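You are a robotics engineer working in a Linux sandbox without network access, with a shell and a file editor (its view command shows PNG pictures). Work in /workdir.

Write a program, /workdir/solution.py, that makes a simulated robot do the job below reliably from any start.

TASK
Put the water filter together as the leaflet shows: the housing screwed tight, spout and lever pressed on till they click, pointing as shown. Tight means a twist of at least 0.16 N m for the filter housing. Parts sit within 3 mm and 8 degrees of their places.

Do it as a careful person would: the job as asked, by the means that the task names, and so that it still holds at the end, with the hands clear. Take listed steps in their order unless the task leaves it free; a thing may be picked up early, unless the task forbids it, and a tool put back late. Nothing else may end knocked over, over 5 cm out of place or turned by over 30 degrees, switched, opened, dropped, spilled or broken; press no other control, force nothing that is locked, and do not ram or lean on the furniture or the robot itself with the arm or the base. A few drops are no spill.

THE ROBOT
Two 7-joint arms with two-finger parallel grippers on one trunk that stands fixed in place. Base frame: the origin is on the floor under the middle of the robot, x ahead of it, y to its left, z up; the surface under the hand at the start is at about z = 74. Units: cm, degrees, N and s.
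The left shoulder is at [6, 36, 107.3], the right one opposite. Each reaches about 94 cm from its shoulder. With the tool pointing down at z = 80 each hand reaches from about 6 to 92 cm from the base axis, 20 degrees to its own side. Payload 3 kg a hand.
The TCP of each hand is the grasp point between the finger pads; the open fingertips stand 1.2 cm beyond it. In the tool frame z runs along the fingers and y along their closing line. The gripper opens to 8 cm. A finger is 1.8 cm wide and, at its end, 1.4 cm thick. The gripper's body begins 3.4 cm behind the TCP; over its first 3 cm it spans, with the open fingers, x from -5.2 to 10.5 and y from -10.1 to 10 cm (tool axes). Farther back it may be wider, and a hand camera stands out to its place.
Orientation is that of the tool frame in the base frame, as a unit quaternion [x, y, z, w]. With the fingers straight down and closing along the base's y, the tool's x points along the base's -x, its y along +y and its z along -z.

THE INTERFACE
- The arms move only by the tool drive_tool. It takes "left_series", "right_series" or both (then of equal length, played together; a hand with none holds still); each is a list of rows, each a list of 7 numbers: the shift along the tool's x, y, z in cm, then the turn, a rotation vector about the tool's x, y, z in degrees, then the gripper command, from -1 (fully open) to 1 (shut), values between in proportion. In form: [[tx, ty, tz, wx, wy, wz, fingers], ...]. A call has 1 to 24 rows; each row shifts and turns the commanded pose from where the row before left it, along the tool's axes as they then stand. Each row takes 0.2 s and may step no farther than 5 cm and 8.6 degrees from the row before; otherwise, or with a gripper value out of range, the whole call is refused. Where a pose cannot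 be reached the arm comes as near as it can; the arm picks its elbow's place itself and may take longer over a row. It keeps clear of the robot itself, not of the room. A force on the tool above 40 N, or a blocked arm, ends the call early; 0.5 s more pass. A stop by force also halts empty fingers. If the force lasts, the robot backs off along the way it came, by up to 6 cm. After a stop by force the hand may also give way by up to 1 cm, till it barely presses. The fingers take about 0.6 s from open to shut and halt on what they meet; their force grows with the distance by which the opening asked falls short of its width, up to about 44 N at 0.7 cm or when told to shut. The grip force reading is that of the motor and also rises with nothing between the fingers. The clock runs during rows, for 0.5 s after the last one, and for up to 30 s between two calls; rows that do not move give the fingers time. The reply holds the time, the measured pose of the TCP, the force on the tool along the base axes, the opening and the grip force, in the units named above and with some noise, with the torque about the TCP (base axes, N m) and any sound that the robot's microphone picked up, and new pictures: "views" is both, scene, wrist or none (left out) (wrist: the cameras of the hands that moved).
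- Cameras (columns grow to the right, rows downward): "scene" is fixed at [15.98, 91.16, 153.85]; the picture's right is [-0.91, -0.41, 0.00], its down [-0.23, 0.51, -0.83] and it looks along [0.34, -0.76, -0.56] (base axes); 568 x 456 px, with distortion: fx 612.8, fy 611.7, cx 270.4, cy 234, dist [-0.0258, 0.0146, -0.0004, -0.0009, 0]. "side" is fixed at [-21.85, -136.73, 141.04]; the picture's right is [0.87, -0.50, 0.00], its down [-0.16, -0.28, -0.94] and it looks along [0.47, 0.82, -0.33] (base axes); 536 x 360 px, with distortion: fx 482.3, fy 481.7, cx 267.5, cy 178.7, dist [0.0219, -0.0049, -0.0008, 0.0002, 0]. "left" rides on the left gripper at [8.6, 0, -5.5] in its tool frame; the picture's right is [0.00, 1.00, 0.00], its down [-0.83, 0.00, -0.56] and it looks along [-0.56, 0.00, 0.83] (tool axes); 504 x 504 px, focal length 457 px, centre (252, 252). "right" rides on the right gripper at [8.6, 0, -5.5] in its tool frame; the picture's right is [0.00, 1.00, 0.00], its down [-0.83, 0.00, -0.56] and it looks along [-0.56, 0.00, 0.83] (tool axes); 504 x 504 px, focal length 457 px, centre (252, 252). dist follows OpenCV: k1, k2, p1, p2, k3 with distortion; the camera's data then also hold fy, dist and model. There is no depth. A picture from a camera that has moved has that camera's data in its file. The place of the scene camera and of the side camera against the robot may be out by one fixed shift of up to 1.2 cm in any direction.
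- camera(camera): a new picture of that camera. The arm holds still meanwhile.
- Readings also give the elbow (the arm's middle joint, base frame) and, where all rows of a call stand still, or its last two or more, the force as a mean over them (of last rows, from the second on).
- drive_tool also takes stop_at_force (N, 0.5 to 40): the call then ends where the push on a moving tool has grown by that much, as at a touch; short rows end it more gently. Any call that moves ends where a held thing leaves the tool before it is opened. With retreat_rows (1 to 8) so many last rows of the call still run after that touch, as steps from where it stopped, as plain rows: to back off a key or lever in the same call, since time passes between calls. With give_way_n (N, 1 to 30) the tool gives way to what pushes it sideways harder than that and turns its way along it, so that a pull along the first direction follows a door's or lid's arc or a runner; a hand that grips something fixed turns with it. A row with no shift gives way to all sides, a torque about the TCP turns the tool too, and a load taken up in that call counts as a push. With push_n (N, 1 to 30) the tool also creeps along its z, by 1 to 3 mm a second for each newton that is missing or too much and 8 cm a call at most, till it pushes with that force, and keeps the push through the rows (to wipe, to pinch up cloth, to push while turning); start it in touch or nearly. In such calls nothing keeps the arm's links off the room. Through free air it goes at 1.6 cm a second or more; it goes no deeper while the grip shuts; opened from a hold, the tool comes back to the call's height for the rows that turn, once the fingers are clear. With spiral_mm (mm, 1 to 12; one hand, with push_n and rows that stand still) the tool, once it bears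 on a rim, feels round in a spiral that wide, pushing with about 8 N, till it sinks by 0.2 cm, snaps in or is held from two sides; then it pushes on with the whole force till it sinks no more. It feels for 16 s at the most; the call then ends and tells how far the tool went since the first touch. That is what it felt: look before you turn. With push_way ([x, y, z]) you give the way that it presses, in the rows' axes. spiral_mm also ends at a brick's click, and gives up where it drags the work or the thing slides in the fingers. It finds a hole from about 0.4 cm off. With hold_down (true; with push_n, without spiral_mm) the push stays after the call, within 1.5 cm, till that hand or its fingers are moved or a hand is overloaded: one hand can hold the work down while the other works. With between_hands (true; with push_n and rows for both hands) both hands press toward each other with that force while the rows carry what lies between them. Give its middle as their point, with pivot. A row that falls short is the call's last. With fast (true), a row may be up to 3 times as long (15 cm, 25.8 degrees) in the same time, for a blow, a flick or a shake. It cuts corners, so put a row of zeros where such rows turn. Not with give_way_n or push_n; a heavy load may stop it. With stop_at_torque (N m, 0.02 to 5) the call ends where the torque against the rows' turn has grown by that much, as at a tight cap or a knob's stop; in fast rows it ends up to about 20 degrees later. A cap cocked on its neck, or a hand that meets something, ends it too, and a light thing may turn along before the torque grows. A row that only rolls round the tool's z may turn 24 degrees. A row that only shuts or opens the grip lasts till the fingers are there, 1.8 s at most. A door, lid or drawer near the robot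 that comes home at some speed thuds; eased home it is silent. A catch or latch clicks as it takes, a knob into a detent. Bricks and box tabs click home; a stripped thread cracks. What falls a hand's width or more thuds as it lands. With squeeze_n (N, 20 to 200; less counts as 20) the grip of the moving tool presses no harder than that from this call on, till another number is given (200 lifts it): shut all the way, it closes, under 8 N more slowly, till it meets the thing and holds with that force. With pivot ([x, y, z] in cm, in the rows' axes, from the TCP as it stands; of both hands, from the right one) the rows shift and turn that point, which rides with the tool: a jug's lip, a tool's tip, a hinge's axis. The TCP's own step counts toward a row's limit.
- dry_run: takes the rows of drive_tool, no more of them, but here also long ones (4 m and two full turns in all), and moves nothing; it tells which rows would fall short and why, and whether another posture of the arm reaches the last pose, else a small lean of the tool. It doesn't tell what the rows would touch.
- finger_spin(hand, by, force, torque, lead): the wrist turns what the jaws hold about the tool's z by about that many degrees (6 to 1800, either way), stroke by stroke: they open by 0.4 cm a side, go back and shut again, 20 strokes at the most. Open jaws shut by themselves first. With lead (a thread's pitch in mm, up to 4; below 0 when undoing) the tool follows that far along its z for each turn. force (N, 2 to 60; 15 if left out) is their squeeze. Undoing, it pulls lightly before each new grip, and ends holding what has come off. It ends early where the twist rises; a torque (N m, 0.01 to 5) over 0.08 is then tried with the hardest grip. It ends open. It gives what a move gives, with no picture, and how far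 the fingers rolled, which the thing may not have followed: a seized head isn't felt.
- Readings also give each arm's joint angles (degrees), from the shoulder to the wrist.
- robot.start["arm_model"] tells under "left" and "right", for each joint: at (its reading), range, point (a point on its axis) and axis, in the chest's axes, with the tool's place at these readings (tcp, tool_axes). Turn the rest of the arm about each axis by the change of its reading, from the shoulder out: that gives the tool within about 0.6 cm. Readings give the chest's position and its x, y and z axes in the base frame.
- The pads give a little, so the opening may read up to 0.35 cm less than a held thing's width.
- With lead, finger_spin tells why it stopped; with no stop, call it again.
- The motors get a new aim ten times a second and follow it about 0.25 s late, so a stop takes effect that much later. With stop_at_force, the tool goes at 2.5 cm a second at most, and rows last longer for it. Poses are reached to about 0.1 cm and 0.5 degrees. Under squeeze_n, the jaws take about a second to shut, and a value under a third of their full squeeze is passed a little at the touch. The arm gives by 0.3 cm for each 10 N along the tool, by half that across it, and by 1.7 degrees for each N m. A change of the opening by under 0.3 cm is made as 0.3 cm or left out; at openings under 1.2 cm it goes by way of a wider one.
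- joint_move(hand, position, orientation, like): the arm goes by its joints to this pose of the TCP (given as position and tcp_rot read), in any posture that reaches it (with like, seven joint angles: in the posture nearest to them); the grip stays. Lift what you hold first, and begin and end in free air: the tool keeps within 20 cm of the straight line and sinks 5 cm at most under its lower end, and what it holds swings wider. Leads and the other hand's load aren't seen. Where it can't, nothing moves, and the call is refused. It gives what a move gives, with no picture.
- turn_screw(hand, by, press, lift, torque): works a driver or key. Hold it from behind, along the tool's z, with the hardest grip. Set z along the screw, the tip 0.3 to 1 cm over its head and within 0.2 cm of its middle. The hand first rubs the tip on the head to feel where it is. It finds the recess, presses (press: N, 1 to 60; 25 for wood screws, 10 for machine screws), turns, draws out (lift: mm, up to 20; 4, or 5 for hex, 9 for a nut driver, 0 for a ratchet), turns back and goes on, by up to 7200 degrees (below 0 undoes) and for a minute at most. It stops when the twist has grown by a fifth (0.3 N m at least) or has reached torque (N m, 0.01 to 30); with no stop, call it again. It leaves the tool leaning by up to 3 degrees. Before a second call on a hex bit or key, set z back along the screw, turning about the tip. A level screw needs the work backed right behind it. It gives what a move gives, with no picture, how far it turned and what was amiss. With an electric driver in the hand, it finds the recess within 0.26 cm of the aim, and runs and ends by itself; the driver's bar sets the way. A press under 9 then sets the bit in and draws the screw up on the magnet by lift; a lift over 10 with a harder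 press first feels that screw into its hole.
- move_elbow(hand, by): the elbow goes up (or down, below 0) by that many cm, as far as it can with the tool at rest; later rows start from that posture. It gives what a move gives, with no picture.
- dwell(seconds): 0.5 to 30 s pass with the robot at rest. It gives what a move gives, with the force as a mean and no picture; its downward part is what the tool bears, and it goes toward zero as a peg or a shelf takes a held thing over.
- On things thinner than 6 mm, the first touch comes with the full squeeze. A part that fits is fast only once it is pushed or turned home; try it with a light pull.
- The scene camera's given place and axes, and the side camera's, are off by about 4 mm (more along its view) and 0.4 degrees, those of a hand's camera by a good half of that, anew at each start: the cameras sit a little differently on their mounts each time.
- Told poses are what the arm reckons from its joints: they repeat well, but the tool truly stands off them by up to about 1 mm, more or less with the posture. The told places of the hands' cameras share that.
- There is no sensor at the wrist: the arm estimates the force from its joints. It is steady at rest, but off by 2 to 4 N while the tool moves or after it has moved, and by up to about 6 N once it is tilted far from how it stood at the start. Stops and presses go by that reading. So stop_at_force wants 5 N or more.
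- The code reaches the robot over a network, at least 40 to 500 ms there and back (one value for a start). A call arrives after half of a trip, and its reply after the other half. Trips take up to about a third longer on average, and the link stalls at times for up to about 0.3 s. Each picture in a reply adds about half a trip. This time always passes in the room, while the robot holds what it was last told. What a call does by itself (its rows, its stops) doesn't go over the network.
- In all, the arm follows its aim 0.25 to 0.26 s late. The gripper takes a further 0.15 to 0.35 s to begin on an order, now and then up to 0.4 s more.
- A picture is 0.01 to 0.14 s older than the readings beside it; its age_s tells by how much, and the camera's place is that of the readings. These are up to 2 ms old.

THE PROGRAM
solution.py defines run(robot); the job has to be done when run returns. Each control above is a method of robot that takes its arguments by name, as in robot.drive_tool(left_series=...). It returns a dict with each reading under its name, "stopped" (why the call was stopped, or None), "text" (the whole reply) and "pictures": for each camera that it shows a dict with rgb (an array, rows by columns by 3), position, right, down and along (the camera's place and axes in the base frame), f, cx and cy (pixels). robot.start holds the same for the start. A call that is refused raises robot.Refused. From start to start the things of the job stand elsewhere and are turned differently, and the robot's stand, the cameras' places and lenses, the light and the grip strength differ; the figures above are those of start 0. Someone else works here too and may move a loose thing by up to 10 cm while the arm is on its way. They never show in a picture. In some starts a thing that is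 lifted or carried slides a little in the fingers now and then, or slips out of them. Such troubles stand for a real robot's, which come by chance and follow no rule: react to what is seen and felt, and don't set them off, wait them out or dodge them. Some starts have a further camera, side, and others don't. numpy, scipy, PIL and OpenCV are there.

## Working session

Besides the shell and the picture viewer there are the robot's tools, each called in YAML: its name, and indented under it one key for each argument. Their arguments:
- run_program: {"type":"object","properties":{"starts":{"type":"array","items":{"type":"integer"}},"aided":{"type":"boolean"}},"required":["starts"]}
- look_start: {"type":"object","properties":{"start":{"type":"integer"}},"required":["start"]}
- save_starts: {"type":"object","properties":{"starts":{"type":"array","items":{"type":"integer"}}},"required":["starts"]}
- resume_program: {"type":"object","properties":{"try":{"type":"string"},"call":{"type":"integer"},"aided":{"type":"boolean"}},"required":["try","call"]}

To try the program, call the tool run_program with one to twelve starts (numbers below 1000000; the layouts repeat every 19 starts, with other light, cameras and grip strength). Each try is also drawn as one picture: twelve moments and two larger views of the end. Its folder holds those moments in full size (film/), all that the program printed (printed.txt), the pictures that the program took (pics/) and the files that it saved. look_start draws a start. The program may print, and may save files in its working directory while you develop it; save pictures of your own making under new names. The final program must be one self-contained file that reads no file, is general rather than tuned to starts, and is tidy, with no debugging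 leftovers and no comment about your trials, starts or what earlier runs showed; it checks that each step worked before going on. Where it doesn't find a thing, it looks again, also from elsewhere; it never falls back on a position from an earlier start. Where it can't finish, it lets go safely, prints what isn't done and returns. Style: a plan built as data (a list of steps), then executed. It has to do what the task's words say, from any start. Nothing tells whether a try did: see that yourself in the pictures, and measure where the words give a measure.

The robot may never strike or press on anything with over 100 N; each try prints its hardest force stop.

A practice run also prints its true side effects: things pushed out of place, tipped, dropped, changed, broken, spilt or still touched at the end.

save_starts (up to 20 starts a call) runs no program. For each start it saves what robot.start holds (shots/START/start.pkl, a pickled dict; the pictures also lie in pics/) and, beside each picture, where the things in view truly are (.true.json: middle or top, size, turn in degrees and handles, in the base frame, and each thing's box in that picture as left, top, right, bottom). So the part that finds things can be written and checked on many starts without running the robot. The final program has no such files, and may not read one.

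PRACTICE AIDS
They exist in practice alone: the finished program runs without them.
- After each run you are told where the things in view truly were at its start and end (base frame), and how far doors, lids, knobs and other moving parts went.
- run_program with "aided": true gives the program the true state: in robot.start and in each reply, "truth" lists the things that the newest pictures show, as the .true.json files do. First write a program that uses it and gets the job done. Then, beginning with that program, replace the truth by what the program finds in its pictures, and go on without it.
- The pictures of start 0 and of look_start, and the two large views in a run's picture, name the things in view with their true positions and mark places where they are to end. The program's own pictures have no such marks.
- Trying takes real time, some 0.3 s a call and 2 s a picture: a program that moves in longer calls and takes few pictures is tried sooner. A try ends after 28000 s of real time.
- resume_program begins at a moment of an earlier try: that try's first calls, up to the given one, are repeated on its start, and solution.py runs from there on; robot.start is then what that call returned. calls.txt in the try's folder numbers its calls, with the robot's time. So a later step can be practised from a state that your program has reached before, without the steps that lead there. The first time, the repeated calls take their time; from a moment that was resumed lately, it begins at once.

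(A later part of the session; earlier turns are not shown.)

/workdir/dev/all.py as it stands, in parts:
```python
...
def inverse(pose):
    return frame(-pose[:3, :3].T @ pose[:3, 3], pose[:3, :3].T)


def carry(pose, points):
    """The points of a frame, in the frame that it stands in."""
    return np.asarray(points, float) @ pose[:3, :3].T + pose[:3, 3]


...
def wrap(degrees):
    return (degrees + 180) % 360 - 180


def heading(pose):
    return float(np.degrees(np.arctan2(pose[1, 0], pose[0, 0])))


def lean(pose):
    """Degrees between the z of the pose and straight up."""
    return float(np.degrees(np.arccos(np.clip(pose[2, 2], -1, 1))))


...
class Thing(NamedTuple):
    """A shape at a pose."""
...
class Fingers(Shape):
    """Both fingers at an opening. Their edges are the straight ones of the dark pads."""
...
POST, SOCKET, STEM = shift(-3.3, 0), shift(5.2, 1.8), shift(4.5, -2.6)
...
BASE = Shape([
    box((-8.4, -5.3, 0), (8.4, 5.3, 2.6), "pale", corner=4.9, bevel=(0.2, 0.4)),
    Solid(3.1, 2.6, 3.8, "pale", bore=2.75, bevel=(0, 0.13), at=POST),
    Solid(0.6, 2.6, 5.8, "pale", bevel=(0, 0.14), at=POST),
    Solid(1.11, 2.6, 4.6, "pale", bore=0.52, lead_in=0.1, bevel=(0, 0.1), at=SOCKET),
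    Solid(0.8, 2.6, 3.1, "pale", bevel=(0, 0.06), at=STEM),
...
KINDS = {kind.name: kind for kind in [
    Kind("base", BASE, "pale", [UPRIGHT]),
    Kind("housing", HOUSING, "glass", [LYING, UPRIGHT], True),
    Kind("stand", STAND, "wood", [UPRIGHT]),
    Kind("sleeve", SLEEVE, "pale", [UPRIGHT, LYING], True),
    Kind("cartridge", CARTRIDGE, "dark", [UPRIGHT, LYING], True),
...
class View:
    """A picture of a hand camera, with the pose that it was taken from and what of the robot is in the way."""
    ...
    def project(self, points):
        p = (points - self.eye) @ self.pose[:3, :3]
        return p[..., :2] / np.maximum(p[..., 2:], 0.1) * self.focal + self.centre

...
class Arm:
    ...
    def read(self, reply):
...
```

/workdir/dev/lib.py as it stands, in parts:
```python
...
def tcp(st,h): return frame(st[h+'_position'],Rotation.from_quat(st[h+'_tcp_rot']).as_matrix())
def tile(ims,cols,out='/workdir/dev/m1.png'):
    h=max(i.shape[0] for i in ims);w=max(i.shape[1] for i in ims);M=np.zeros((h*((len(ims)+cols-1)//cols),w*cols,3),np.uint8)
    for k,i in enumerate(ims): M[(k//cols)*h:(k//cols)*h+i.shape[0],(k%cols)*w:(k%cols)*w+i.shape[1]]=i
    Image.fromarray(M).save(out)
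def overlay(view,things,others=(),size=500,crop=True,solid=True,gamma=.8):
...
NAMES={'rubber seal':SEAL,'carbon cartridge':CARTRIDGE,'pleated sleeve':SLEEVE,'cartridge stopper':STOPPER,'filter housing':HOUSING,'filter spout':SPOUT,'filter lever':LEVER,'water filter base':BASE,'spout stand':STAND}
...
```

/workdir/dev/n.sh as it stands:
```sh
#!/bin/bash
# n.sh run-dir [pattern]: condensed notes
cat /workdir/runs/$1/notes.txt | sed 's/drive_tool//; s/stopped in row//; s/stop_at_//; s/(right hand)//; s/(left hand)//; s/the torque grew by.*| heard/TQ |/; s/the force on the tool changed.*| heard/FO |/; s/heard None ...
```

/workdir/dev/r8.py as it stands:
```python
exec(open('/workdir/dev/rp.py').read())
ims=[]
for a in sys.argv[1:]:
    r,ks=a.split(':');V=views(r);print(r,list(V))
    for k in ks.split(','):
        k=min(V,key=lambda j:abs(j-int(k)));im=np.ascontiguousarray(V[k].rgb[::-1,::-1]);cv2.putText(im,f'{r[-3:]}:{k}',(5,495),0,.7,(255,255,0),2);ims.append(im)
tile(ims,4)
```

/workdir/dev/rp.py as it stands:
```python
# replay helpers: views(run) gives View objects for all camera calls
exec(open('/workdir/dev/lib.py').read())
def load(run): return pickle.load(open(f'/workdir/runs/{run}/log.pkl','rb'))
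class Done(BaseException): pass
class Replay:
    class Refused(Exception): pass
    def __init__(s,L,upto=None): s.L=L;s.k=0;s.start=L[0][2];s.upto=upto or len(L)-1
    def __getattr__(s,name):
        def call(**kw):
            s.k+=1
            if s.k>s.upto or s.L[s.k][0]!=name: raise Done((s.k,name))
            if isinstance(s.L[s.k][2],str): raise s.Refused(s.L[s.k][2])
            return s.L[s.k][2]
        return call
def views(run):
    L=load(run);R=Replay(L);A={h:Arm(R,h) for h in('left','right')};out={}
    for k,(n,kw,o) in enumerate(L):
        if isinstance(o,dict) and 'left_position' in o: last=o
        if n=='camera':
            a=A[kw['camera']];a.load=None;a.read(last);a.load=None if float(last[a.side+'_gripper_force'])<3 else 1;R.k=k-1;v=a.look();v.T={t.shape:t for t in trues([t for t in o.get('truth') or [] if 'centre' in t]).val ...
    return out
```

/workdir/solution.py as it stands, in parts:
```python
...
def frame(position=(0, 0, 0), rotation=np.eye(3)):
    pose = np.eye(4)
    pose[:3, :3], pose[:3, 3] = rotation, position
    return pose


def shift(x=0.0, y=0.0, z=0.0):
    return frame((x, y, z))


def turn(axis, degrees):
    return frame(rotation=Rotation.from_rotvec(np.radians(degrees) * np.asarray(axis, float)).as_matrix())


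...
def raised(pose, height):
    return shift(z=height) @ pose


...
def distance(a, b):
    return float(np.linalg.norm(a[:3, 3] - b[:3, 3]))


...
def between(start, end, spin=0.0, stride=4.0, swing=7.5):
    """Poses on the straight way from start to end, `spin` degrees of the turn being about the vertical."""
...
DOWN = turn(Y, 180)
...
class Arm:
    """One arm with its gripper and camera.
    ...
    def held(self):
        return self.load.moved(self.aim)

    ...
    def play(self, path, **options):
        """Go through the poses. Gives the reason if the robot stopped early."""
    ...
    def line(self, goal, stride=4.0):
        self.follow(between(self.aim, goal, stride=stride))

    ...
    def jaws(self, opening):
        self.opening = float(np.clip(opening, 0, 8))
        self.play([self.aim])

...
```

```bash
cd /workdir/dev && cat > r9.py <<'E'
exec(open('/workdir/dev/rp.py').read())
L=load(sys.argv[1]);name=[n for n in NAMES if sys.argv[2] in n][0]
for k in range(int(sys.argv[3]),int(sys.argv[4])):
    n,kw,o=L[k];h='left' if 'left_series' in kw or 'left' in(kw.get('hand'),kw.get('camera')) else 'right'
    if n=='camera' or isinstance(o,str): continue
    t=[t for t in o.get('truth') or [] if t['name']==name];T=tcp(o,h);r=np.array(kw.get(h+'_series',[[0]*7]))
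    if t: t=t[0];print(k,o['time_s'],n[:5],len(r),r[:,:3].sum(0).round(1),[a[:6] for a in kw if 'series' not in a and a not in('like','position','orientation','hand','push_way')],'tool',T[:3,3],round(180-lean(T),1),'inhand',carry(inverse(T),t['centre']).round(2),'yaw',round(wrap(t['yaw']-heading(T)),1),'tilt',t['tilt'],'c',t['centre'],'w',o[h+'_width'],o[h+'_gripper_force'],str(o.get('stopped') or '')[:45],o.get('heard') or '')
E
python r9.py 027_start67 lever 211 225; echo; python r9.py 027_start74 spout 170 188; echo; python r9.py 027_start62 spout 189 197; echo; python r9.py 027_start75 spout 196 214
```

```text
211 396.3 drive 11 [-1.2 -0.   4.3] ['stop_a'] tool [43.68  3.99 75.69] 15.0 inhand [-1.17 -0.33  0.51] yaw -107.6 tilt 0 c [44.6, 4.5, 74.9] w 4.34 0.0  
212 398.1 drive 1 [0. 0. 0.] [] tool [43.68  3.99 75.69] 15.0 inhand [-1.17 -0.33  0.51] yaw -108.6 tilt 0 c [44.6, 4.5, 74.9] w 2.4 28.6  
213 399.4 drive 3 [ 0.6  0.  -2.1] [] tool [43.65  3.94 77.89] 15.0 inhand [-1.16 -0.25  0.51] yaw -108.6 tilt 0 c [44.5, 4.5, 77.1] w 2.4 27.9  
215 405.0 drive 15 [-12.4  -9.9  -8.2] [] tool [59.99  9.94 82.69] 15.1 inhand [-1.25 -0.29  0.48] yaw -108.4 tilt 0 c [60.7, 10.8, 81.9] w 2.4 27.8  
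217 406.4 drive 1 [ 0.  -0.1  0.5] [] tool [59.99  9.66 82.14] 15.2 inhand [-1.24 -0.3   0.53] yaw -108.3 tilt 0 c [60.7, 10.5, 81.3] w 2.4 28.0  
218 408.3 drive 6 [-0.5 -0.   1.7] ['stop_a'] tool [59.99  9.71 80.38] 15.2 inhand [-1.38 -0.23  0.54] yaw -104.3 tilt 3 c [60.7, 10.7, 79.5] w 2.39 27.7  
220 409.9 drive 1 [ 0.1 -0.   0. ] [] tool [60.    9.57 80.37] 14.3 inhand [-1.41 -0.2   0.54] yaw -105.0 tilt 2 c [60.7, 10.6, 79.5] w 2.39 28.0  
221 411.6 drive 5 [-0.2 -0.   0.7] ['stop_a'] tool [59.97  9.59 79.61] 14.3 inhand [-1.39 -0.24  0.48] yaw -105.0 tilt 2 c [60.7, 10.6, 78.8] w 2.39 28.1  
222 416.4 drive 24 [-0.5 -0.   1.9] ['stop_a'] tool [60.01  9.85 78.98] 14.1 inhand [-1.18 -0.18  0.51] yaw -103.0 tilt 13 c [60.6, 10.7, 78.2] w 2.4 28.3 stopped in row 20 (right hand): the force on  
223 421.6 drive 24 [-0.5 -0.   1.9] ['stop_a'] tool [59.99  9.86 78.73] 13.7 inhand [-1.05 -0.24  0.39] yaw -103.0 tilt 13 c [60.6, 10.6, 78.1] w 2.4 27.8 stopped in row 23 (right hand): the force on  
224 423.1 drive 3 [ 1.   0.  -3.9] [] tool [59.97  9.69 82.73] 13.8 inhand [-1.07 -0.23  0.18] yaw -103.0 tilt 1 c [60.6, 10.5, 82.3] w 2.4 27.9  

171 368.3 drive 11 [ 2.9 23.3 -3.5] [] tool [ 61.93 -16.92  89.82] 0.5 inhand [-2.44 -0.02  2.91] yaw 178.9 tilt 0 c [63.0, -19.1, 86.9] w 0.88 37.7  
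173 370.3 drive 1 [ 0.2 -0.1  0.5] [] tool [ 61.69 -16.83  89.36] 0.4 inhand [-2.5  -0.07  2.94] yaw 179.3 tilt 0 c [62.7, -19.1, 86.4] w 0.88 37.6  
174 372.1 drive 5 [-0.  -0.   1.4] ['stop_a'] tool [ 61.72 -16.86  87.91] 0.4 inhand [-2.5   0.    2.89] yaw 179.3 tilt 0 c [62.8, -19.1, 85.0] w 0.88 37.2  
176 374.1 drive 1 [0.  0.  0.1] [] tool [ 61.73 -16.88  87.88] 0.3 inhand [-2.45 -0.01  2.89] yaw 178.9 tilt 1 c [62.8, -19.1, 85.0] w 0.88 37.7  
177 376.1 drive 10 [-0.  -0.   1.7] ['stop_a'] tool [ 61.72 -16.79  87.16] 0.3 inhand [-2.45  0.    2.87] yaw 178.9 tilt 1 c [62.8, -19.0, 84.3] w 0.88 37.7 stopped in row 6 (left hand): the force on th 
178 394.1 drive 3 [0. 0. 0.] ['push_n', 'spiral'] tool [ 61.78 -16.47  86.01] 0.7 inhand [-2.62  0.11  2.72] yaw -177.0 tilt 3 c [63.0, -18.8, 83.3] w 0.9 38.0  
179 399.9 drive 24 [0.  0.  1.9] ['stop_a'] tool [ 61.82 -16.72  85.12] 1.0 inhand [-2.58  0.16  2.06] yaw -176.0 tilt 2 c [63.1, -19.0, 83.1] w 0.91 38.1  snap
180 402.7 drive 1 [0. 0. 0.] [] tool [ 61.76 -16.79  85.09] 0.7 inhand [-2.59  0.11  2.12] yaw -176.0 tilt 0 c [63.0, -19.1, 83.0] w 2.7 0.1  
181 404.5 drive 5 [-0.  -0.1 -7. ] [] tool [ 62.02 -16.01  90.43] 0.3 inhand [-3.18 -0.46  7.44] yaw -176.0 tilt 0 c [63.0, -19.1, 83.0] w 2.7 0.0  
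183 407.9 drive 2 [-0.  -0.  -7.8] [] tool [ 62.03 -16.02  98.29] 0.4 inhand [-3.12 -0.42 15.31] yaw -176.0 tilt 0 c [63.0, -19.1, 83.0] w 2.7 0.0  
184 411.7 joint 1 [0 0 0] [] tool [40.19 10.3  98.42] 20.2 inhand [ 22.92 -21.81  24.93] yaw 28.2 tilt 0 c [63.0, -19.1, 83.0] w 2.7 0.1  
185 413.4 drive 4 [-5.5  0.1 14.8] [] tool [40.02 10.48 82.65] 19.8 inhand [ 28.53 -22.17   9.88] yaw 28.4 tilt 0 c [63.0, -19.1, 83.0] w 2.7 0.1  
186 414.8 drive 1 [0. 0. 0.] [] tool [40.04 10.49 82.65] 19.8 inhand [ 28.54 -22.15   9.89] yaw 28.4 tilt 0 c [63.0, -19.1, 83.0] w 4.3 0.1  

190 341.6 drive 1 [-0.1  0.1  2.5] [] tool [ 38.23 -21.2   88.6 ] 2.8 inhand [-2.69  0.07  7.38] yaw -179.7 tilt 3 c [38.6, -23.5, 81.1] w 2.73 0.1  
191 344.4 drive 11 [-0.2  0.   4.5] ['stop_a'] tool [ 38.22 -21.2   84.05] 2.9 inhand [-2.48  0.05  2.83] yaw -179.7 tilt 3 c [38.6, -23.5, 81.1] w 2.73 0.0  
192 345.6 drive 1 [0. 0. 0.] [] tool [ 38.22 -21.19  84.04] 2.9 inhand [-2.49  0.05  2.82] yaw -179.7 tilt 3 c [38.6, -23.5, 81.1] w 0.9 39.9  
193 348.1 drive 9 [ 0.4 -0.  -2.2] [] tool [ 38.05 -20.79  86.25] 0.3 inhand [-2.46  0.09  2.85] yaw -179.8 tilt 0 c [38.5, -23.2, 83.4] w 0.9 40.0  
195 351.3 drive 11 [ 7.  21.2 -3.6] [] tool [ 52.04 -13.01  89.89] 0.3 inhand [-7.93  4.31 12.65] yaw -138.2 tilt 93 c [57.9, -19.8, 77.2] w 0.0 28.8 stopped in row 8 (left hand): the held thing  
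196 352.6 drive 1 [0. 0. 0.] [] tool [ 52.05 -12.97  89.86] 0.2 inhand [-9.72  7.27 15.03] yaw -131.2 tilt 93 c [61.2, -20.9, 74.8] w 2.7 0.2  

196 380.8 drive 9 [ 0.4 -0.  -2.2] [] tool [ 40.21 -23.04  86.23] 0.3 inhand [-2.4   0.07  2.82] yaw 179.4 tilt 0 c [41.0, -25.3, 83.4] w 0.9 42.1  
198 386.8 drive 20 [-8.3 25.1 -3.5] [] tool [63.53 -6.08 89.88] 0.4 inhand [-2.47 -0.09  2.9 ] yaw 178.7 tilt 1 c [66.0, -5.8, 87.0] w 0.9 42.5  
200 388.4 drive 1 [0.1 0.  0.5] [] tool [63.44 -6.18 89.48] 0.3 inhand [-2.5   0.02  2.87] yaw 178.9 tilt 0 c [65.9, -5.8, 86.6] w 0.9 42.1  
201 390.3 drive 6 [-0.  -0.   1.5] ['stop_a'] tool [63.42 -6.11 87.92] 0.3 inhand [-2.51 -0.05  2.91] yaw 178.9 tilt 0 c [65.9, -5.8, 85.0] w 0.9 41.4  
203 391.9 drive 1 [-0.1 -0.   0.1] [] tool [63.5  -6.08 87.81] 0.3 inhand [-2.54  0.02  2.9 ] yaw 178.9 tilt 0 c [66.0, -5.7, 84.9] w 0.9 42.4  
204 393.9 drive 10 [-0.  -0.   1.7] ['stop_a'] tool [63.51 -6.13 87.11] 0.3 inhand [-2.52 -0.03  2.8 ] yaw 178.9 tilt 0 c [66.0, -5.8, 84.3] w 0.9 41.6 stopped in row 7 (left hand): the force on th 
205 411.8 drive 3 [0. 0. 0.] ['push_n', 'spiral'] tool [63.18 -6.24 86.03] 0.4 inhand [-2.58  0.27  2.63] yaw -175.6 tilt 2 c [65.7, -5.6, 83.4] w 0.87 41.6  
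206 417.0 drive 24 [0.  0.  1.9] ['stop_a'] tool [63.49 -6.1  85.78] 0.6 inhand [-2.48  0.25  2.67] yaw -175.8 tilt 0 c [65.9, -5.5, 83.1] w 0.87 41.9 stopped in row 22 (left hand): the force on t snap
207 418.3 drive 1 [0. 0. 0.] [] tool [63.4  -6.17 85.76] 0.5 inhand [-2.56  0.3   2.77] yaw -175.8 tilt 0 c [65.9, -5.5, 83.0] w 2.67 0.0  
208 420.0 drive 5 [ 0.  -0.1 -7. ] [] tool [63.36 -6.16 92.71] 0.5 inhand [-2.58  0.34  9.72] yaw -175.8 tilt 0 c [65.9, -5.5, 83.0] w 2.67 0.0  
210 422.4 drive 2 [-0.  -0.  -5.5] [] tool [63.36 -6.18 98.18] 0.5 inhand [-2.56  0.41 15.19] yaw -175.8 tilt 0 c [65.9, -5.5, 83.0] w 2.67 0.1  
211 425.5 joint 1 [0 0 0] [] tool [ 37.97  52.01 108.  ] 0.3 inhand [-27.94 -57.4   25.23] yaw -166.9 tilt 0 c [65.9, -5.5, 83.0] w 2.67 0.0  
212 428.7 joint 1 [0 0 0] [] tool [56.66  5.63 98.39] 20.1 inhand [ 7.33 -5.42 19.05] yaw 85.0 tilt 0 c [65.9, -5.5, 83.0] w 5.64 0.1  
213 430.2 drive 4 [-5.3 -0.  14.8] [] tool [56.8   5.6  82.71] 20.2 inhand [12.66 -5.15  4.38] yaw 84.8 tilt 0 c [65.9, -5.5, 83.0] w 5.64 0.1  
```

```bash
cd /workdir/dev && cat > r10.py <<'E'
# replays a run through the sources and shows the believed base and load at each last look of a part
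exec(open('/workdir/dev/rp.py').read())
import re
part=sys.argv[1];ims=[];out=[]
for r in sys.argv[2:]:
    G={};src=open(f'/workdir/runs/{r}/solution.py').read().split('# ---- development logging')[0];exec(compile(src,'s','exec'),G)
    L=load(r);R=Replay(L);J=G['Job'];old=J.see_load;rec=[]
    def sl(self,arm,view):
        s=old(self,arm,view)
        if arm.load.shape is G['KINDS'][part].shape and distance(arm.held.pose,self.things['base'].pose)<11: rec.append((R.k,view,self.things['base'].pose,arm.held.pose,arm.aim,arm.width,{n:t.pose for n,t in self.things.items()}))
        return s
    J.see_load=sl
    try: G['run'](R)
    except (Done,G['Trouble']) as e: print(r,e)
    for k,v,b,h,a,w,th in rec:
        out.append(dict(run=r,k=k,rgb=v.rgb,f=v.focal,c=v.centre,pose=v.pose,base=b,held=h,aim=a,w=w,things=th,truth=L[k][2].get('truth')))
pickle.dump(out,open(f'looks_{part}.pkl','wb'));print([(o['run'],o['k']) for o in out])
E
(timeout 560 python r10.py spout 027_start74 027_start75 027_start67 > /tmp/a.txt 2>&1; cp looks_spout.pkl looks_spout1.pkl; cat /tmp/a.txt)
```

```text
[('027_start74', 172), ('027_start74', 175), ('027_start75', 199), ('027_start75', 202), ('027_start67', 194), ('027_start67', 197)]
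```

```bash
cd /workdir/dev && cat > r11.py <<'E'
exec(open('/workdir/dev/rp.py').read())
D=pickle.load(open(sys.argv[1],'rb'));shape=KINDS[sys.argv[2]].shape;at={'spout':SOCKET,'lever':STEM,'seal':POST}[sys.argv[2]];ims=[];raw=[]
for o in D[1::2]:
    v=View({'rgb':o['rgb'],'f':o['f'],'cx':o['c'][0]+.5,'cy':o['c'][1]+.5},o['pose'],[Thing(Fingers(o['w']),o['aim'])])
    ts=[Thing(BASE,o['base']),Thing(shape,o['held'])]
    big=overlay(v,ts,size=504*4,crop=False,gamma=.7);c=(504-v.project(carry(o['base']@at,5.2*Z)))*4;x,y=np.clip(c-320,0,504*4-640).astype(int)
    ims.append(big[y:y+640,x:x+640]);raw.append(overlay(v,ts,size=640,crop=False))
tile(raw+ims,len(ims))
E
python r11.py looks_spout1.pkl spout
```

```text
(no output)
```

View /workdir/dev/m1.png

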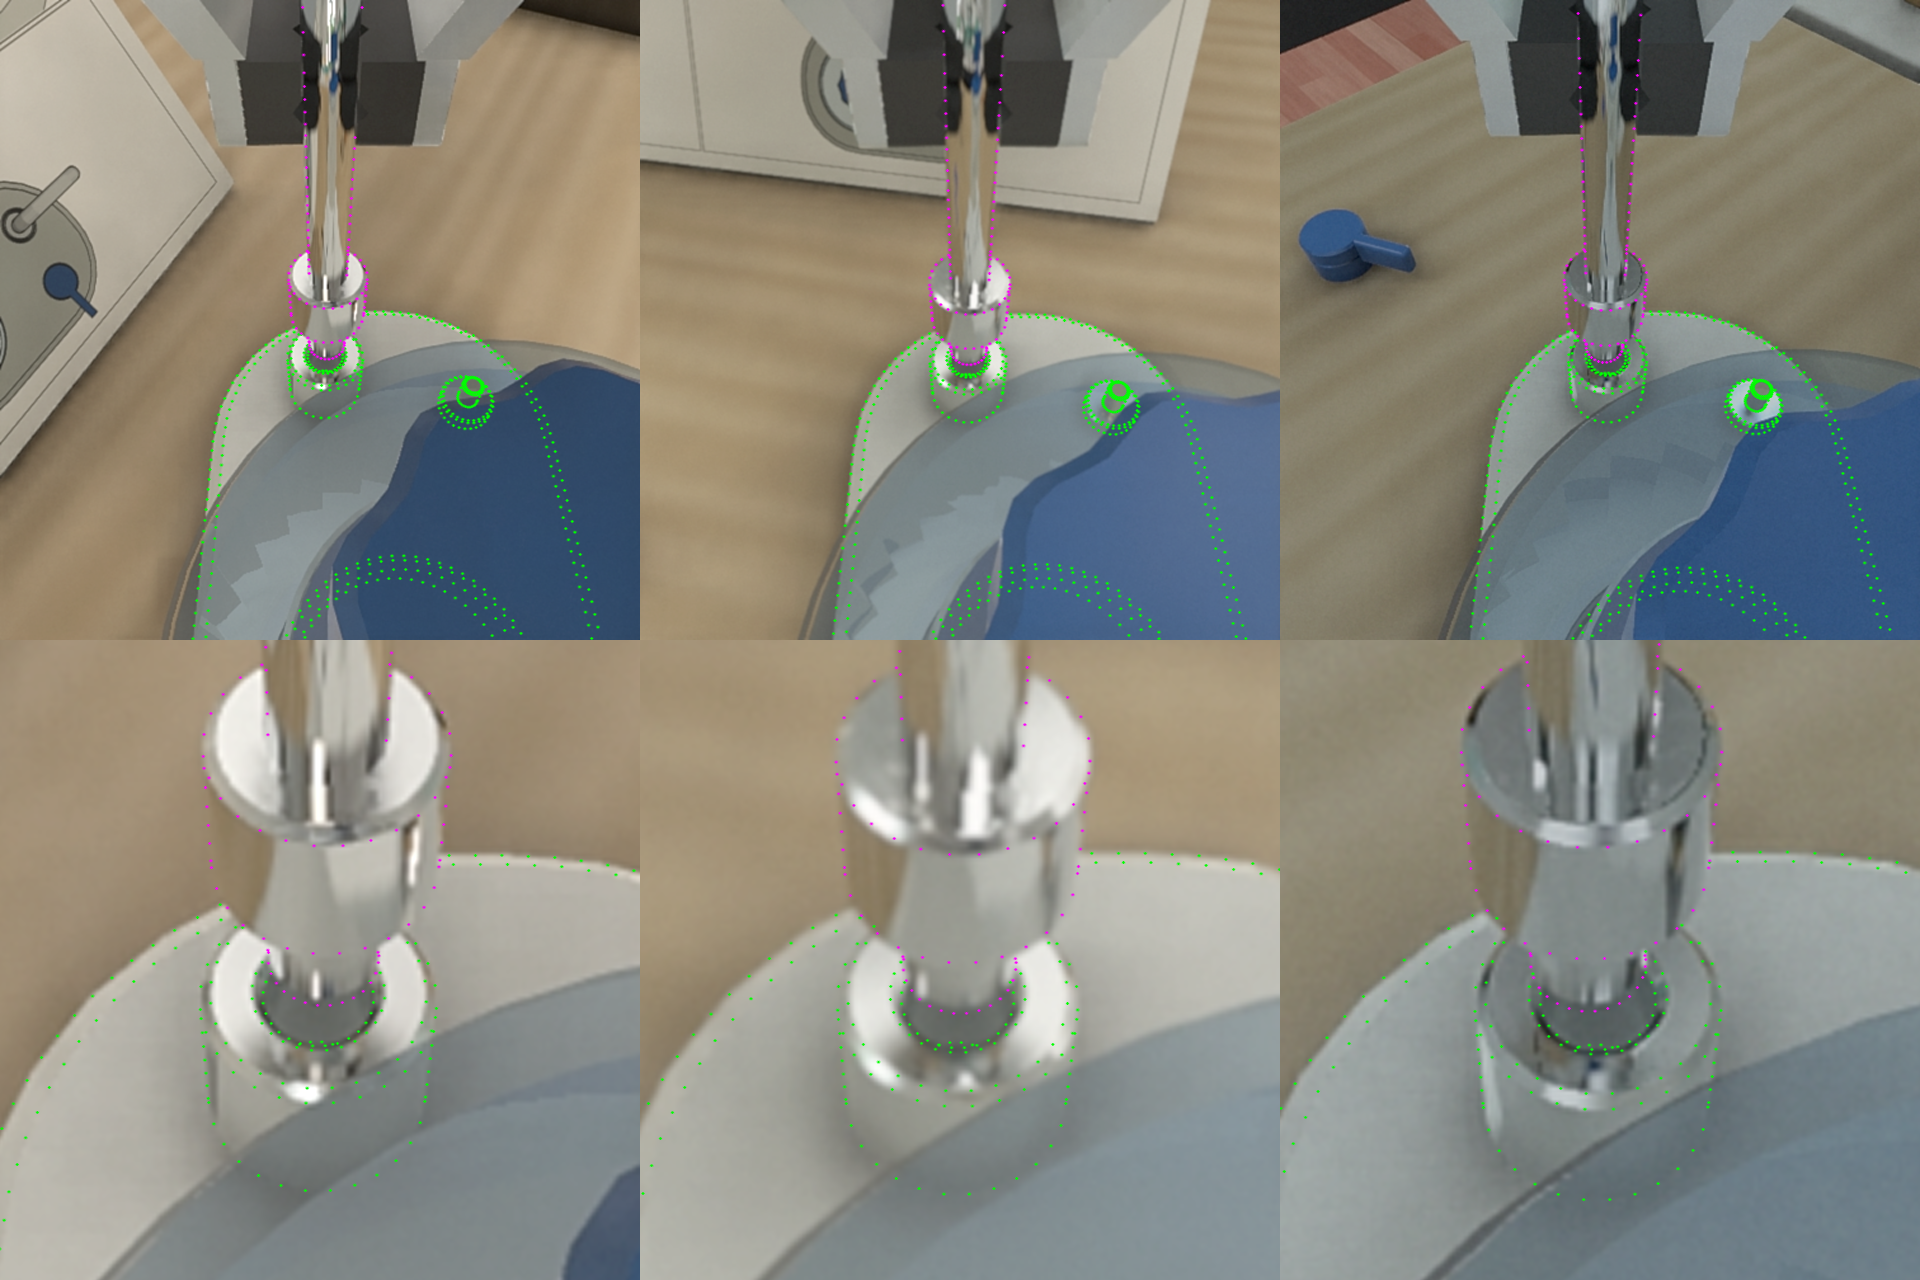

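```bash
cd /workdir/dev && cat > x1.py <<'E'

def run(robot):
    A={h:Arm(robot,h) for h in('left','right')};arm=A['left'];arm.opening=arm.width
    last={}
    class P:
        Refused=robot.Refused;start=robot.start
        def __getattr__(s,n):
            def f(**kw):
                o=getattr(robot,n)(**kw);last.update({t['name']:t for t in o.get('truth') or []});last['o']=o;return o
            return f
    arm.robot=P()
    def say(w): o=last['o'];print(w,[(last[n]['yaw'],last[n]['tilt'],last[n]['centre']) for n in('water filter base','filter spout')],arm.width,o.get('left_wrist_torque'),o.get('stopped'),o.get('heard'))
    arm.jaws(2.7);say('start');t=last['filter spout']
    S=frame(t['centre'])@turn(Z,t['yaw'])@shift(-2.45,0,-5.87)
    tool=S@shift(2.7,0,11.4)@DOWN
    arm.line(raised(tool,3));arm.line(tool,1.0);arm.jaws(0);say('grip');g=inverse(S)@tool
    for a in(-3,-6,-10,-15,-5):
        arm.play(between(arm.aim,S@turn(Z,a)@g,swing=1.0));say(a)
    arm.jaws(2.7);say('open')
E
cat src/*.py x1.py > ../solution.py
```

```text
(no output)
```

resume_program:
  try: "027_start75"
  call: 208
  aided: true

```text
start 75: the program ran to its end; ended at 435 s after 10 calls; force stops 0; side effects: none; picture: runs/028_start75/film.png
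truly, at the start (base frame, cm): water filter base middle [59.2, -7.9, 76.9], turned 12.0 degrees; rubber seal middle [55.6, 26.1, 74.6], turned -92.0 degrees; carbon cartridge middle [61.5, 18.1, 77.6], turned -106.0 degrees; pleated sleeve middle [49.9, 17.6, 78.2], turned 5.0 degrees; cartridge stopper middle [42.3, 18.0, 75.3], turned 87.0 degrees; filter housing middle [40.3, 8.6, 77.6], turned -7.0 degrees; filter spout middle [41.1, -25.6, 81.1], turned -73.0 degrees; filter lever middle [57.0, 6.5, 74.9], turned 175.0 degrees; sesame brittle packet middle [48.5, 41.8, 75.3], turned -2.0 degrees; upper tier middle [57.5, -40.0, 75.6], turned -180.0 degrees; spout stand middle [39.7, -21.1, 75.3], turned -73.0 degrees; divider middle [41.5, -42.9, 77.0], turned -180.0 degrees; teal mailer right inner wall middle [43.5, 51.8, 74.1], turned to 0.0 degrees (shut 90.0, open 0.0); inner lid middle [57.5, -49.5, 74.9], turned -180.0 degrees; divider middle [41.5, -47.1, 77.0], turned -180.0 degrees; teal mailer right wall top middle [43.5, 54.8, 74.1], turned to 0.0 degrees (shut 90.0, open 0.0)
truly, at the end (base frame, cm): water filter base middle [58.3, -6.9, 76.9], turned 1.0 degrees; rubber seal middle [55.0, -7.9, 77.2], turned -102.0 degrees; carbon cartridge middle [55.0, -7.8, 81.4], turned -119.0 degrees; pleated sleeve middle [54.9, -7.9, 80.8], turned -7.0 degrees; cartridge stopper middle [55.0, -7.9, 85.5], turned 87.0 degrees; filter housing middle [55.0, -7.9, 83.1], turned -51.0 degrees; filter spout middle [65.9, -5.7, 83.0], turned 6.0 degrees; filter lever middle [57.0, 6.5, 74.9], turned 175.0 degrees; leaflet middle [84.1, 7.7, 87.3], turned -92.0 degrees; divider middle [41.5, -47.1, 77.0], turned -180.0 degrees; divider middle [41.5, -42.9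, 77.0], turned -180.0 degrees; spout stand middle [39.7, -21.1, 75.3], turned -73.0 degrees; divider rack middle [41.5, -45.0, 75.1], turned -90.0 degrees; omelette cup middle [42.5, -69.5, 76.1], turned -99.0 degrees; upper tier middle [57.5, -40.0, 75.6], turned -180.0 degrees; rice tier middle [54.5, -65.0, 76.1], turned -90.0 degrees
truly, parts that move: teal mailer right inner wall turns from 90 (shut) to 0 (open) degrees: 0 at the start, 0 to 0 on the way, 0 at the end; teal mailer right wall top turns from 90 (shut) to 0 (open) degrees: 0 at the start, 0 to 0 on the way, 0 at the end; teal mailer right front ear turns from 90 (shut) to 0 (open) degrees: -0 at the start, -0 to -0 on the way, -0 at the end; teal mailer right outer wall turns from 90 (shut) to 0 (open) degrees: -0 at the start, -0 to -0 on the way, -0 at the end; teal mailer right back ear turns from 90 (shut) to 0 (open) degrees: 0 at the start, 0 to 0 on the way, 0 at the end; teal mailer front wall turns from 90 (shut) to 0 (open) degrees: 0 at the start, 0 to 0 on the way, 0 at the end; teal mailer right lid wing turns from 90 (shut) to 0 (open) degrees: 0 at the start, 0 to 0 on the way, 0 at the end
start [(8.0, 0, [58.5, -7.7, 76.9]), (13.0, 0, [65.9, -5.5, 83.0])] 2.67 [-0.25, 0.09, -0.09] None None
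grip [(8.0, 0, [58.5, -7.7, 76.9]), (13.0, 0, [65.9, -5.5, 83.0])] 0.87 [-0.37, 0.0, 0.11] None None
-3 [(7.0, 0, [58.5, -7.7, 76.9]), (12.0, 0, [66.0, -5.6, 83.0])] 0.87 [-0.21, 0.11, 0.57] None None
-6 [(5.0, 0, [58.4, -7.6, 76.9]), (10.0, 0, [66.0, -5.9, 83.0])] 0.87 [-0.39, 0.07, 0.54] None None
-10 [(0.0, 1, [58.2, -7.4, 76.9]), (5.0, 1, [65.9, -6.2, 83.1])] 0.87 [-0.33, 0.19, 0.49] None None
-15 [(-6.0, 1, [58.0, -6.8, 76.9]), (-1.0, 1, [65.7, -6.4, 83.1])] 0.87 [-0.36, 0.35, 0.28] None None
-5 [(1.0, 0, [58.3, -6.9, 76.9]), (6.0, 0, [65.9, -5.7, 83.0])] 0.87 [-0.12, -0.08, -0.39] None None
open [(1.0, 0, [58.3, -6.9, 76.9]), (6.0, 0, [65.9, -5.7, 83.0])] 2.67 [-0.33, 0.04, 0.07] None None
```

```bash
cd /workdir/dev && ./n.sh 027_start71 . 170 | sed -n '1,12p'; ./n.sh 027_start71 . 170 | sed -n '/TIGHTEN/,$p' | grep -v '\*' | head -24; python - <<'E'
exec(open('/workdir/dev/rp.py').read())
L=load('027_start71')
for k in(199,200,201):
    n,kw,o=L[k];print(k,n,{a:np.round(b,1).tolist() for a,b in kw.items() if a in('position','like','orientation')},o if isinstance(o,str) else (o.get('left_position'),o.get('left_joint angles'),o.get('right_position')))
print(L[198][2].get('left_joint angles'),L[198][2].get('left_position'))
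E
for s in 67 72; do ./n.sh 027_start$s . 150 | grep -B1 -A9 'housing is not'; done; ./n.sh 027_start70 . 150 | grep -B1 -A9 'spout is not'; python r8.py 027_start67:121 027_start72:123 027_start70:177 027_start71:12,14,16,186,188
```

```text
  0    0.0 SURVEY
 15   21.0   note base [52.54 -8.28 76.9 ] h-97.9 l0.0 ERR [0.14 0.02 0.  ] Y -97.0 tilt 0 sup 0.68 score 1.62
 15   21.0   note housing [ 48.02 -30.05  77.59] h-87.8 l90.0 ERR [ 0.02 -0.05 -0.01] Y -88.0 tilt 90 sup 0.29 score 0.81
 15   21.0   note stand [ 33.48 -28.28  75.35] h-104.9 l0.0 sup 0.55 score 1.33
 15   21.0   note sleeve [41.85  6.95 78.2 ] h-0.2 l0.0 ERR [ 0.15  0.05 -0.  ] Y -107.0 tilt 0 sup 0.44 score 1.18
 15   21.0   note cartridge [29.07 13.9  77.65] h0.1 l0.0 ERR [0.17 0.   0.05] Y 35.0 tilt 0 sup 0.74 score 1.65
 15   21.0   note stopper [33.73  3.6  75.3 ] h0.4 l0.0 ERR [ 0.13 -0.    0.  ] Y -24.0 tilt 0 sup 0.52 score 1.25
 15   21.0   note lever [59.42  4.95 74.9 ] h-45.4 l0.0 ERR [0.12 0.05 0.  ] Y -46.0 tilt 0 sup 0.66 score 1.28
 15   21.0   note seal [36.86 -4.81 74.6 ] h-0.0 l0.0 ERR [ 0.16 -0.01  0.  ] Y -56.0 tilt 0 sup 0.55 score 1.15
 15   21.0 TAKE seal right tilt 0 worth 4.9
 18   40.8   MOVED rubber seal [ 4.4 -7.4  0. ] to [41.1, -12.2, 74.6] tilt 0 dyaw 4.0 hand 12
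 19   40.8 TROUBLE in take the seal is not where it was
146  267.3 TIGHTEN
179  352.2 CHECK_SEAT
179  352.2   note base [52.27 -8.16 76.9 ] h-98.9 l0.0 ERR [-0.03 -0.06 -0.  ] Y -99.0 tilt 0 sup 0.54 score 0.92
179  352.2   note housing [51.89 -4.75 83.09] h-98.7 l0.0 ERR [-0.01 -0.05 -0.01] Y -143.0 tilt 0 sup 0.48 score 0.93
179  352.2 LOOK_FOR
179  352.2 SURVEY
194  375.9   note base [52.39 -8.17 76.9 ] h-99.4 l0.0 ERR [ 0.09 -0.07 -0.  ] Y -99.0 tilt 0 sup 0.66 score 1.59
194  375.9   note stand [ 33.48 -28.29  75.35] h-105.0 l0.0 sup 0.63 score 1.50
194  375.9   note lever [59.43  4.95 74.91] h-45.7 l0.0 ERR [0.13 0.05 0.01] Y -46.0 tilt 0 sup 0.76 score 1.54
194  375.9 SURVEY
200  390.4 REFUSED joint_move it found no way there; nothing moved
200  390.4 TROUBLE in survey the left arm did not get where it should: it found no way there; nothing moved
200  390.4 LOOK_FOR
200  390.4 SURVEY
213  408.9   note base [52.4  -8.16 76.9 ] h-99.5 l0.0 ERR [ 0.1  -0.06 -0.  ] Y -99.0 tilt 0 sup 0.66 score 1.59
213  408.9   note stand [ 33.46 -28.27  75.35] h-105.3 l0.0 sup 0.63 score 1.49
213  408.9   note lever [59.44  4.95 74.91] h-45.4 l0.0 ERR [0.14 0.05 0.01] Y -46.0 tilt 0 sup 0.76 score 1.54
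213  408.9 SURVEY
219  421.2 REFUSED joint_move it found no way there; nothing moved
219  421.2 TROUBLE in survey the left arm did not get where it should: it found no way there; nothing moved
219  421.2 LOOK_FOR
219  421.2 SURVEY
232  440.1   note base [52.4  -8.18 76.9 ] h-99.6 l0.0 ERR [ 0.1  -0.08 -0.  ] Y -99.0 tilt 0 sup 0.66 score 1.60
232  440.1   note stand [ 33.46 -28.32  75.34] h-105.2 l0.0 sup 0.63 score 1.50
199 camera {} (None, None, None)
200 joint_move {'position': [62.7, 4.0, 115.0], 'like': [19.9, 48.6, 12.6, 32.8, 6.5, 125.2, 33.2], 'orientation': [0.0, 1.0, 0.0, -0.3]} it found no way there; nothing moved
201 joint_move {'position': [41.0, 33.0, 116.6], 'like': [-4.4, -28.5, 7.1, 130.6, 3.7, 91.9, 1.0], 'orientation': [-0.0, 1.0, -0.0, -0.1]} ([40.96, 32.92, 116.62], [-4.9, -28.4, 7.5, 130.5, 4.0, 92.0, 0.8], [38.01, -51.99, 107.98])
[-13.3, -5.5, 6.6, 109.9, -2.4, 99.7, -7.0] [49.64, 42.0, 115.53]
115  202.1 TAKE housing left tilt 0 worth 6.0
121  212.7 TROUBLE in take the housing is not where it was
123  215.3 LOOK_FOR
128  223.3   note stand [38.39 -8.64 75.35] h-87.7 l0.0 ERR [-0.01 -0.24  0.05] Y -88.0 tilt 0 sup 0.62 score 1.53
128  223.3   note lever [44.47  4.58 74.91] h119.8 l0.0 ERR [-0.13  0.08  0.01] Y 120.0 tilt 0 sup 0.80 score 1.56
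128  223.3   note housing [ 57.13 -25.06  80.49] h0.2 l0.0 ERR [-0.17  0.04 -0.01] Y -45.0 tilt 0 sup 0.34 score 0.61
128  223.3 TAKE housing right tilt 0 worth 6.0
135  240.2   note housing [ 57.2  -25.16  80.49] h90.3 l0.1 ERR [-0.1  -0.06 -0.01] Y -45.0 tilt 0 sup 0.45 score 1.12
137  241.5   load housing [ 57.15 -25.24  82.66] h90.1 l0.2 ERR [-0.05 -0.04 -0.04] Y -45.0 tilt 0 sup 1.13 w 3.85 inhand [-0.04  0.03 12.5 ]
137  241.5 SEAT
139  247.2   note base [60.7   3.84 76.91] h139.8 l0.0 ERR [-0.1  -0.06  0.01] Y 140.0 tilt 0 sup 0.62 score 0.73
118  216.0 TAKE housing right tilt 0 worth 6.0
123  225.3 TROUBLE in take the housing is not where it was
125  228.1 LOOK_FOR
130  236.0   note base [63.69 -1.86 76.9 ] h-179.9 l0.0 ERR [ 0.09  0.24 -0.  ] Y 180.0 tilt 0 sup 0.65 score 1.59
130  236.0   note housing [45.98  9.24 80.93] h179.8 l0.3 ERR [-0.02  0.14  0.43] Y -12.0 tilt 0 sup 0.57 score 1.14
130  236.0   note stand [49.63 -7.44 75.35] h-97.5 l0.0 ERR [ 0.03 -0.04  0.05] Y -98.0 tilt 0 sup 0.64 score 1.52
130  236.0   note lever [56.41 28.05 74.9 ] h102.5 l0.0 ERR [-0.09  0.15 -0.  ] Y 101.0 tilt 0 sup 0.77 score 1.54
130  236.0   note spout [ 48.95 -11.81  81.1 ] h-97.6 l3.0 ERR [0.05 0.19 0.  ] Y -98.0 tilt 3 sup 0.71 score 1.32
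130  236.0 TAKE housing right tilt 0 worth 6.0
138  251.5   note housing [45.87  9.09 80.93] h-15.0 l0.2 ERR [-0.13 -0.01  0.43] Y -12.0 tilt 0 sup 0.34 score 0.94
139  252.8   SLID housing [-0.08  0.02  0.36] tilt 0 z 82.8 w 3.83
172  307.1 TAKE spout right tilt 0 worth 2.1
177  312.8 TROUBLE in take the spout is not where it was
179  315.2 LOOK_FOR
184  323.9   note base [55.88  0.98 76.9 ] h87.3 l0.0 ERR [ 0.08 -0.02 -0.  ] Y 87.0 tilt 0 sup 0.69 score 1.62
184  323.9   note stand [36.97 -5.12 75.35] h-111.7 l0.0 ERR [ 0.07 -0.32  0.05] Y -112.0 tilt 0 sup 0.61 score 1.52
184  323.9   note lever [45.32 14.83 74.9 ] h44.1 l0.0 ERR [ 0.02 -0.07 -0.  ] Y 43.0 tilt 0 sup 0.79 score 1.56
184  323.9   note spout [35.25 -9.19 81.1 ] h-112.0 l3.0 ERR [0.05 0.01 0.  ] Y -112.0 tilt 3 sup 0.69 score 1.36
184  323.9 TAKE spout right tilt 0 worth 2.3
191  338.9   note spout [35.14 -9.2  81.1 ] h-112.4 l3.0 ERR [-0.06  0.   -0.  ] Y -112.0 tilt 3 sup 0.50 score 0.79
193  341.6   load spout [35.28 -8.99 83.48] h-112.2 l1.5 ERR [-0.02  0.01  0.08] Y -113.0 tilt 2 sup 1.23 w 0.89 inhand [-0.07  0.2   8.7 ]
193  341.6   note stand [36.92 -5.32 75.34] h-112.9 l0.0 ERR [-0.18 -0.32  0.04] Y -112.0 tilt 0 sup 0.21 score 0.89
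027_start67 [5, 7, 9, 12, 14, 16, 21, 26, 28, 31, 36, 41, 46, 48, 51, 56, 62, 67, 69, 72, 78, 83, 88, 90, 93, 98, 103, 108, 111, 121, 126, 128, 132, 137, 139, 142, 144, 149, 177, 180, 182, 187, 192, 194, 197, 203, 209, 214, 216, 219, 226, 230, 232, 235, 244, 249, 251, 254, 260]
027_start72 [4, 6, 8, 11, 13, 15, 20, 25, 27, 30, 35, 41, 46, 48, 51, 53, 59, 65, 70, 72, 75, 81, 86, 91, 93, 96, 101, 107, 112, 114, 123, 128, 130, 135, 140, 142, 145, 150, 184, 190, 195, 197, 200, 206, 211, 216, 218, 221, 227]
027_start70 [4, 6, 8, 11, 13, 15, 19, 24, 26, 29, 35, 41, 46, 48, 51, 56, 61, 66, 68, 71, 77, 83, 88, 90, 93, 99, 104, 109, 113, 122, 127, 129, 132, 134, 139, 172, 177, 182, 184, 188, 193, 196, 199, 205, 211, 216, 218, 221, 227]
027_start71 [4, 6, 8, 11, 13, 15, 19, 24, 26, 31, 36, 38, 41, 46, 52, 57, 59, 62, 67, 72, 77, 79, 82, 88, 93, 98, 100, 103, 108, 113, 118, 122, 131, 136, 138, 141, 146, 179, 183, 185, 187, 190, 192, 194, 197, 199, 202, 204, 206, 209, 211, 213, 216, 218, 221, 223, 225, 228, 230, 232, 235, 237, 240, 242, 244, 247, 249, 251, 254, 256, 259, 261, 263, 266, 268, 270, 273, 275, 278, 280, 282, 285, 287, 289, 292, 294, 297, 299, 301, 304, 306, 308, 311, 313]
```

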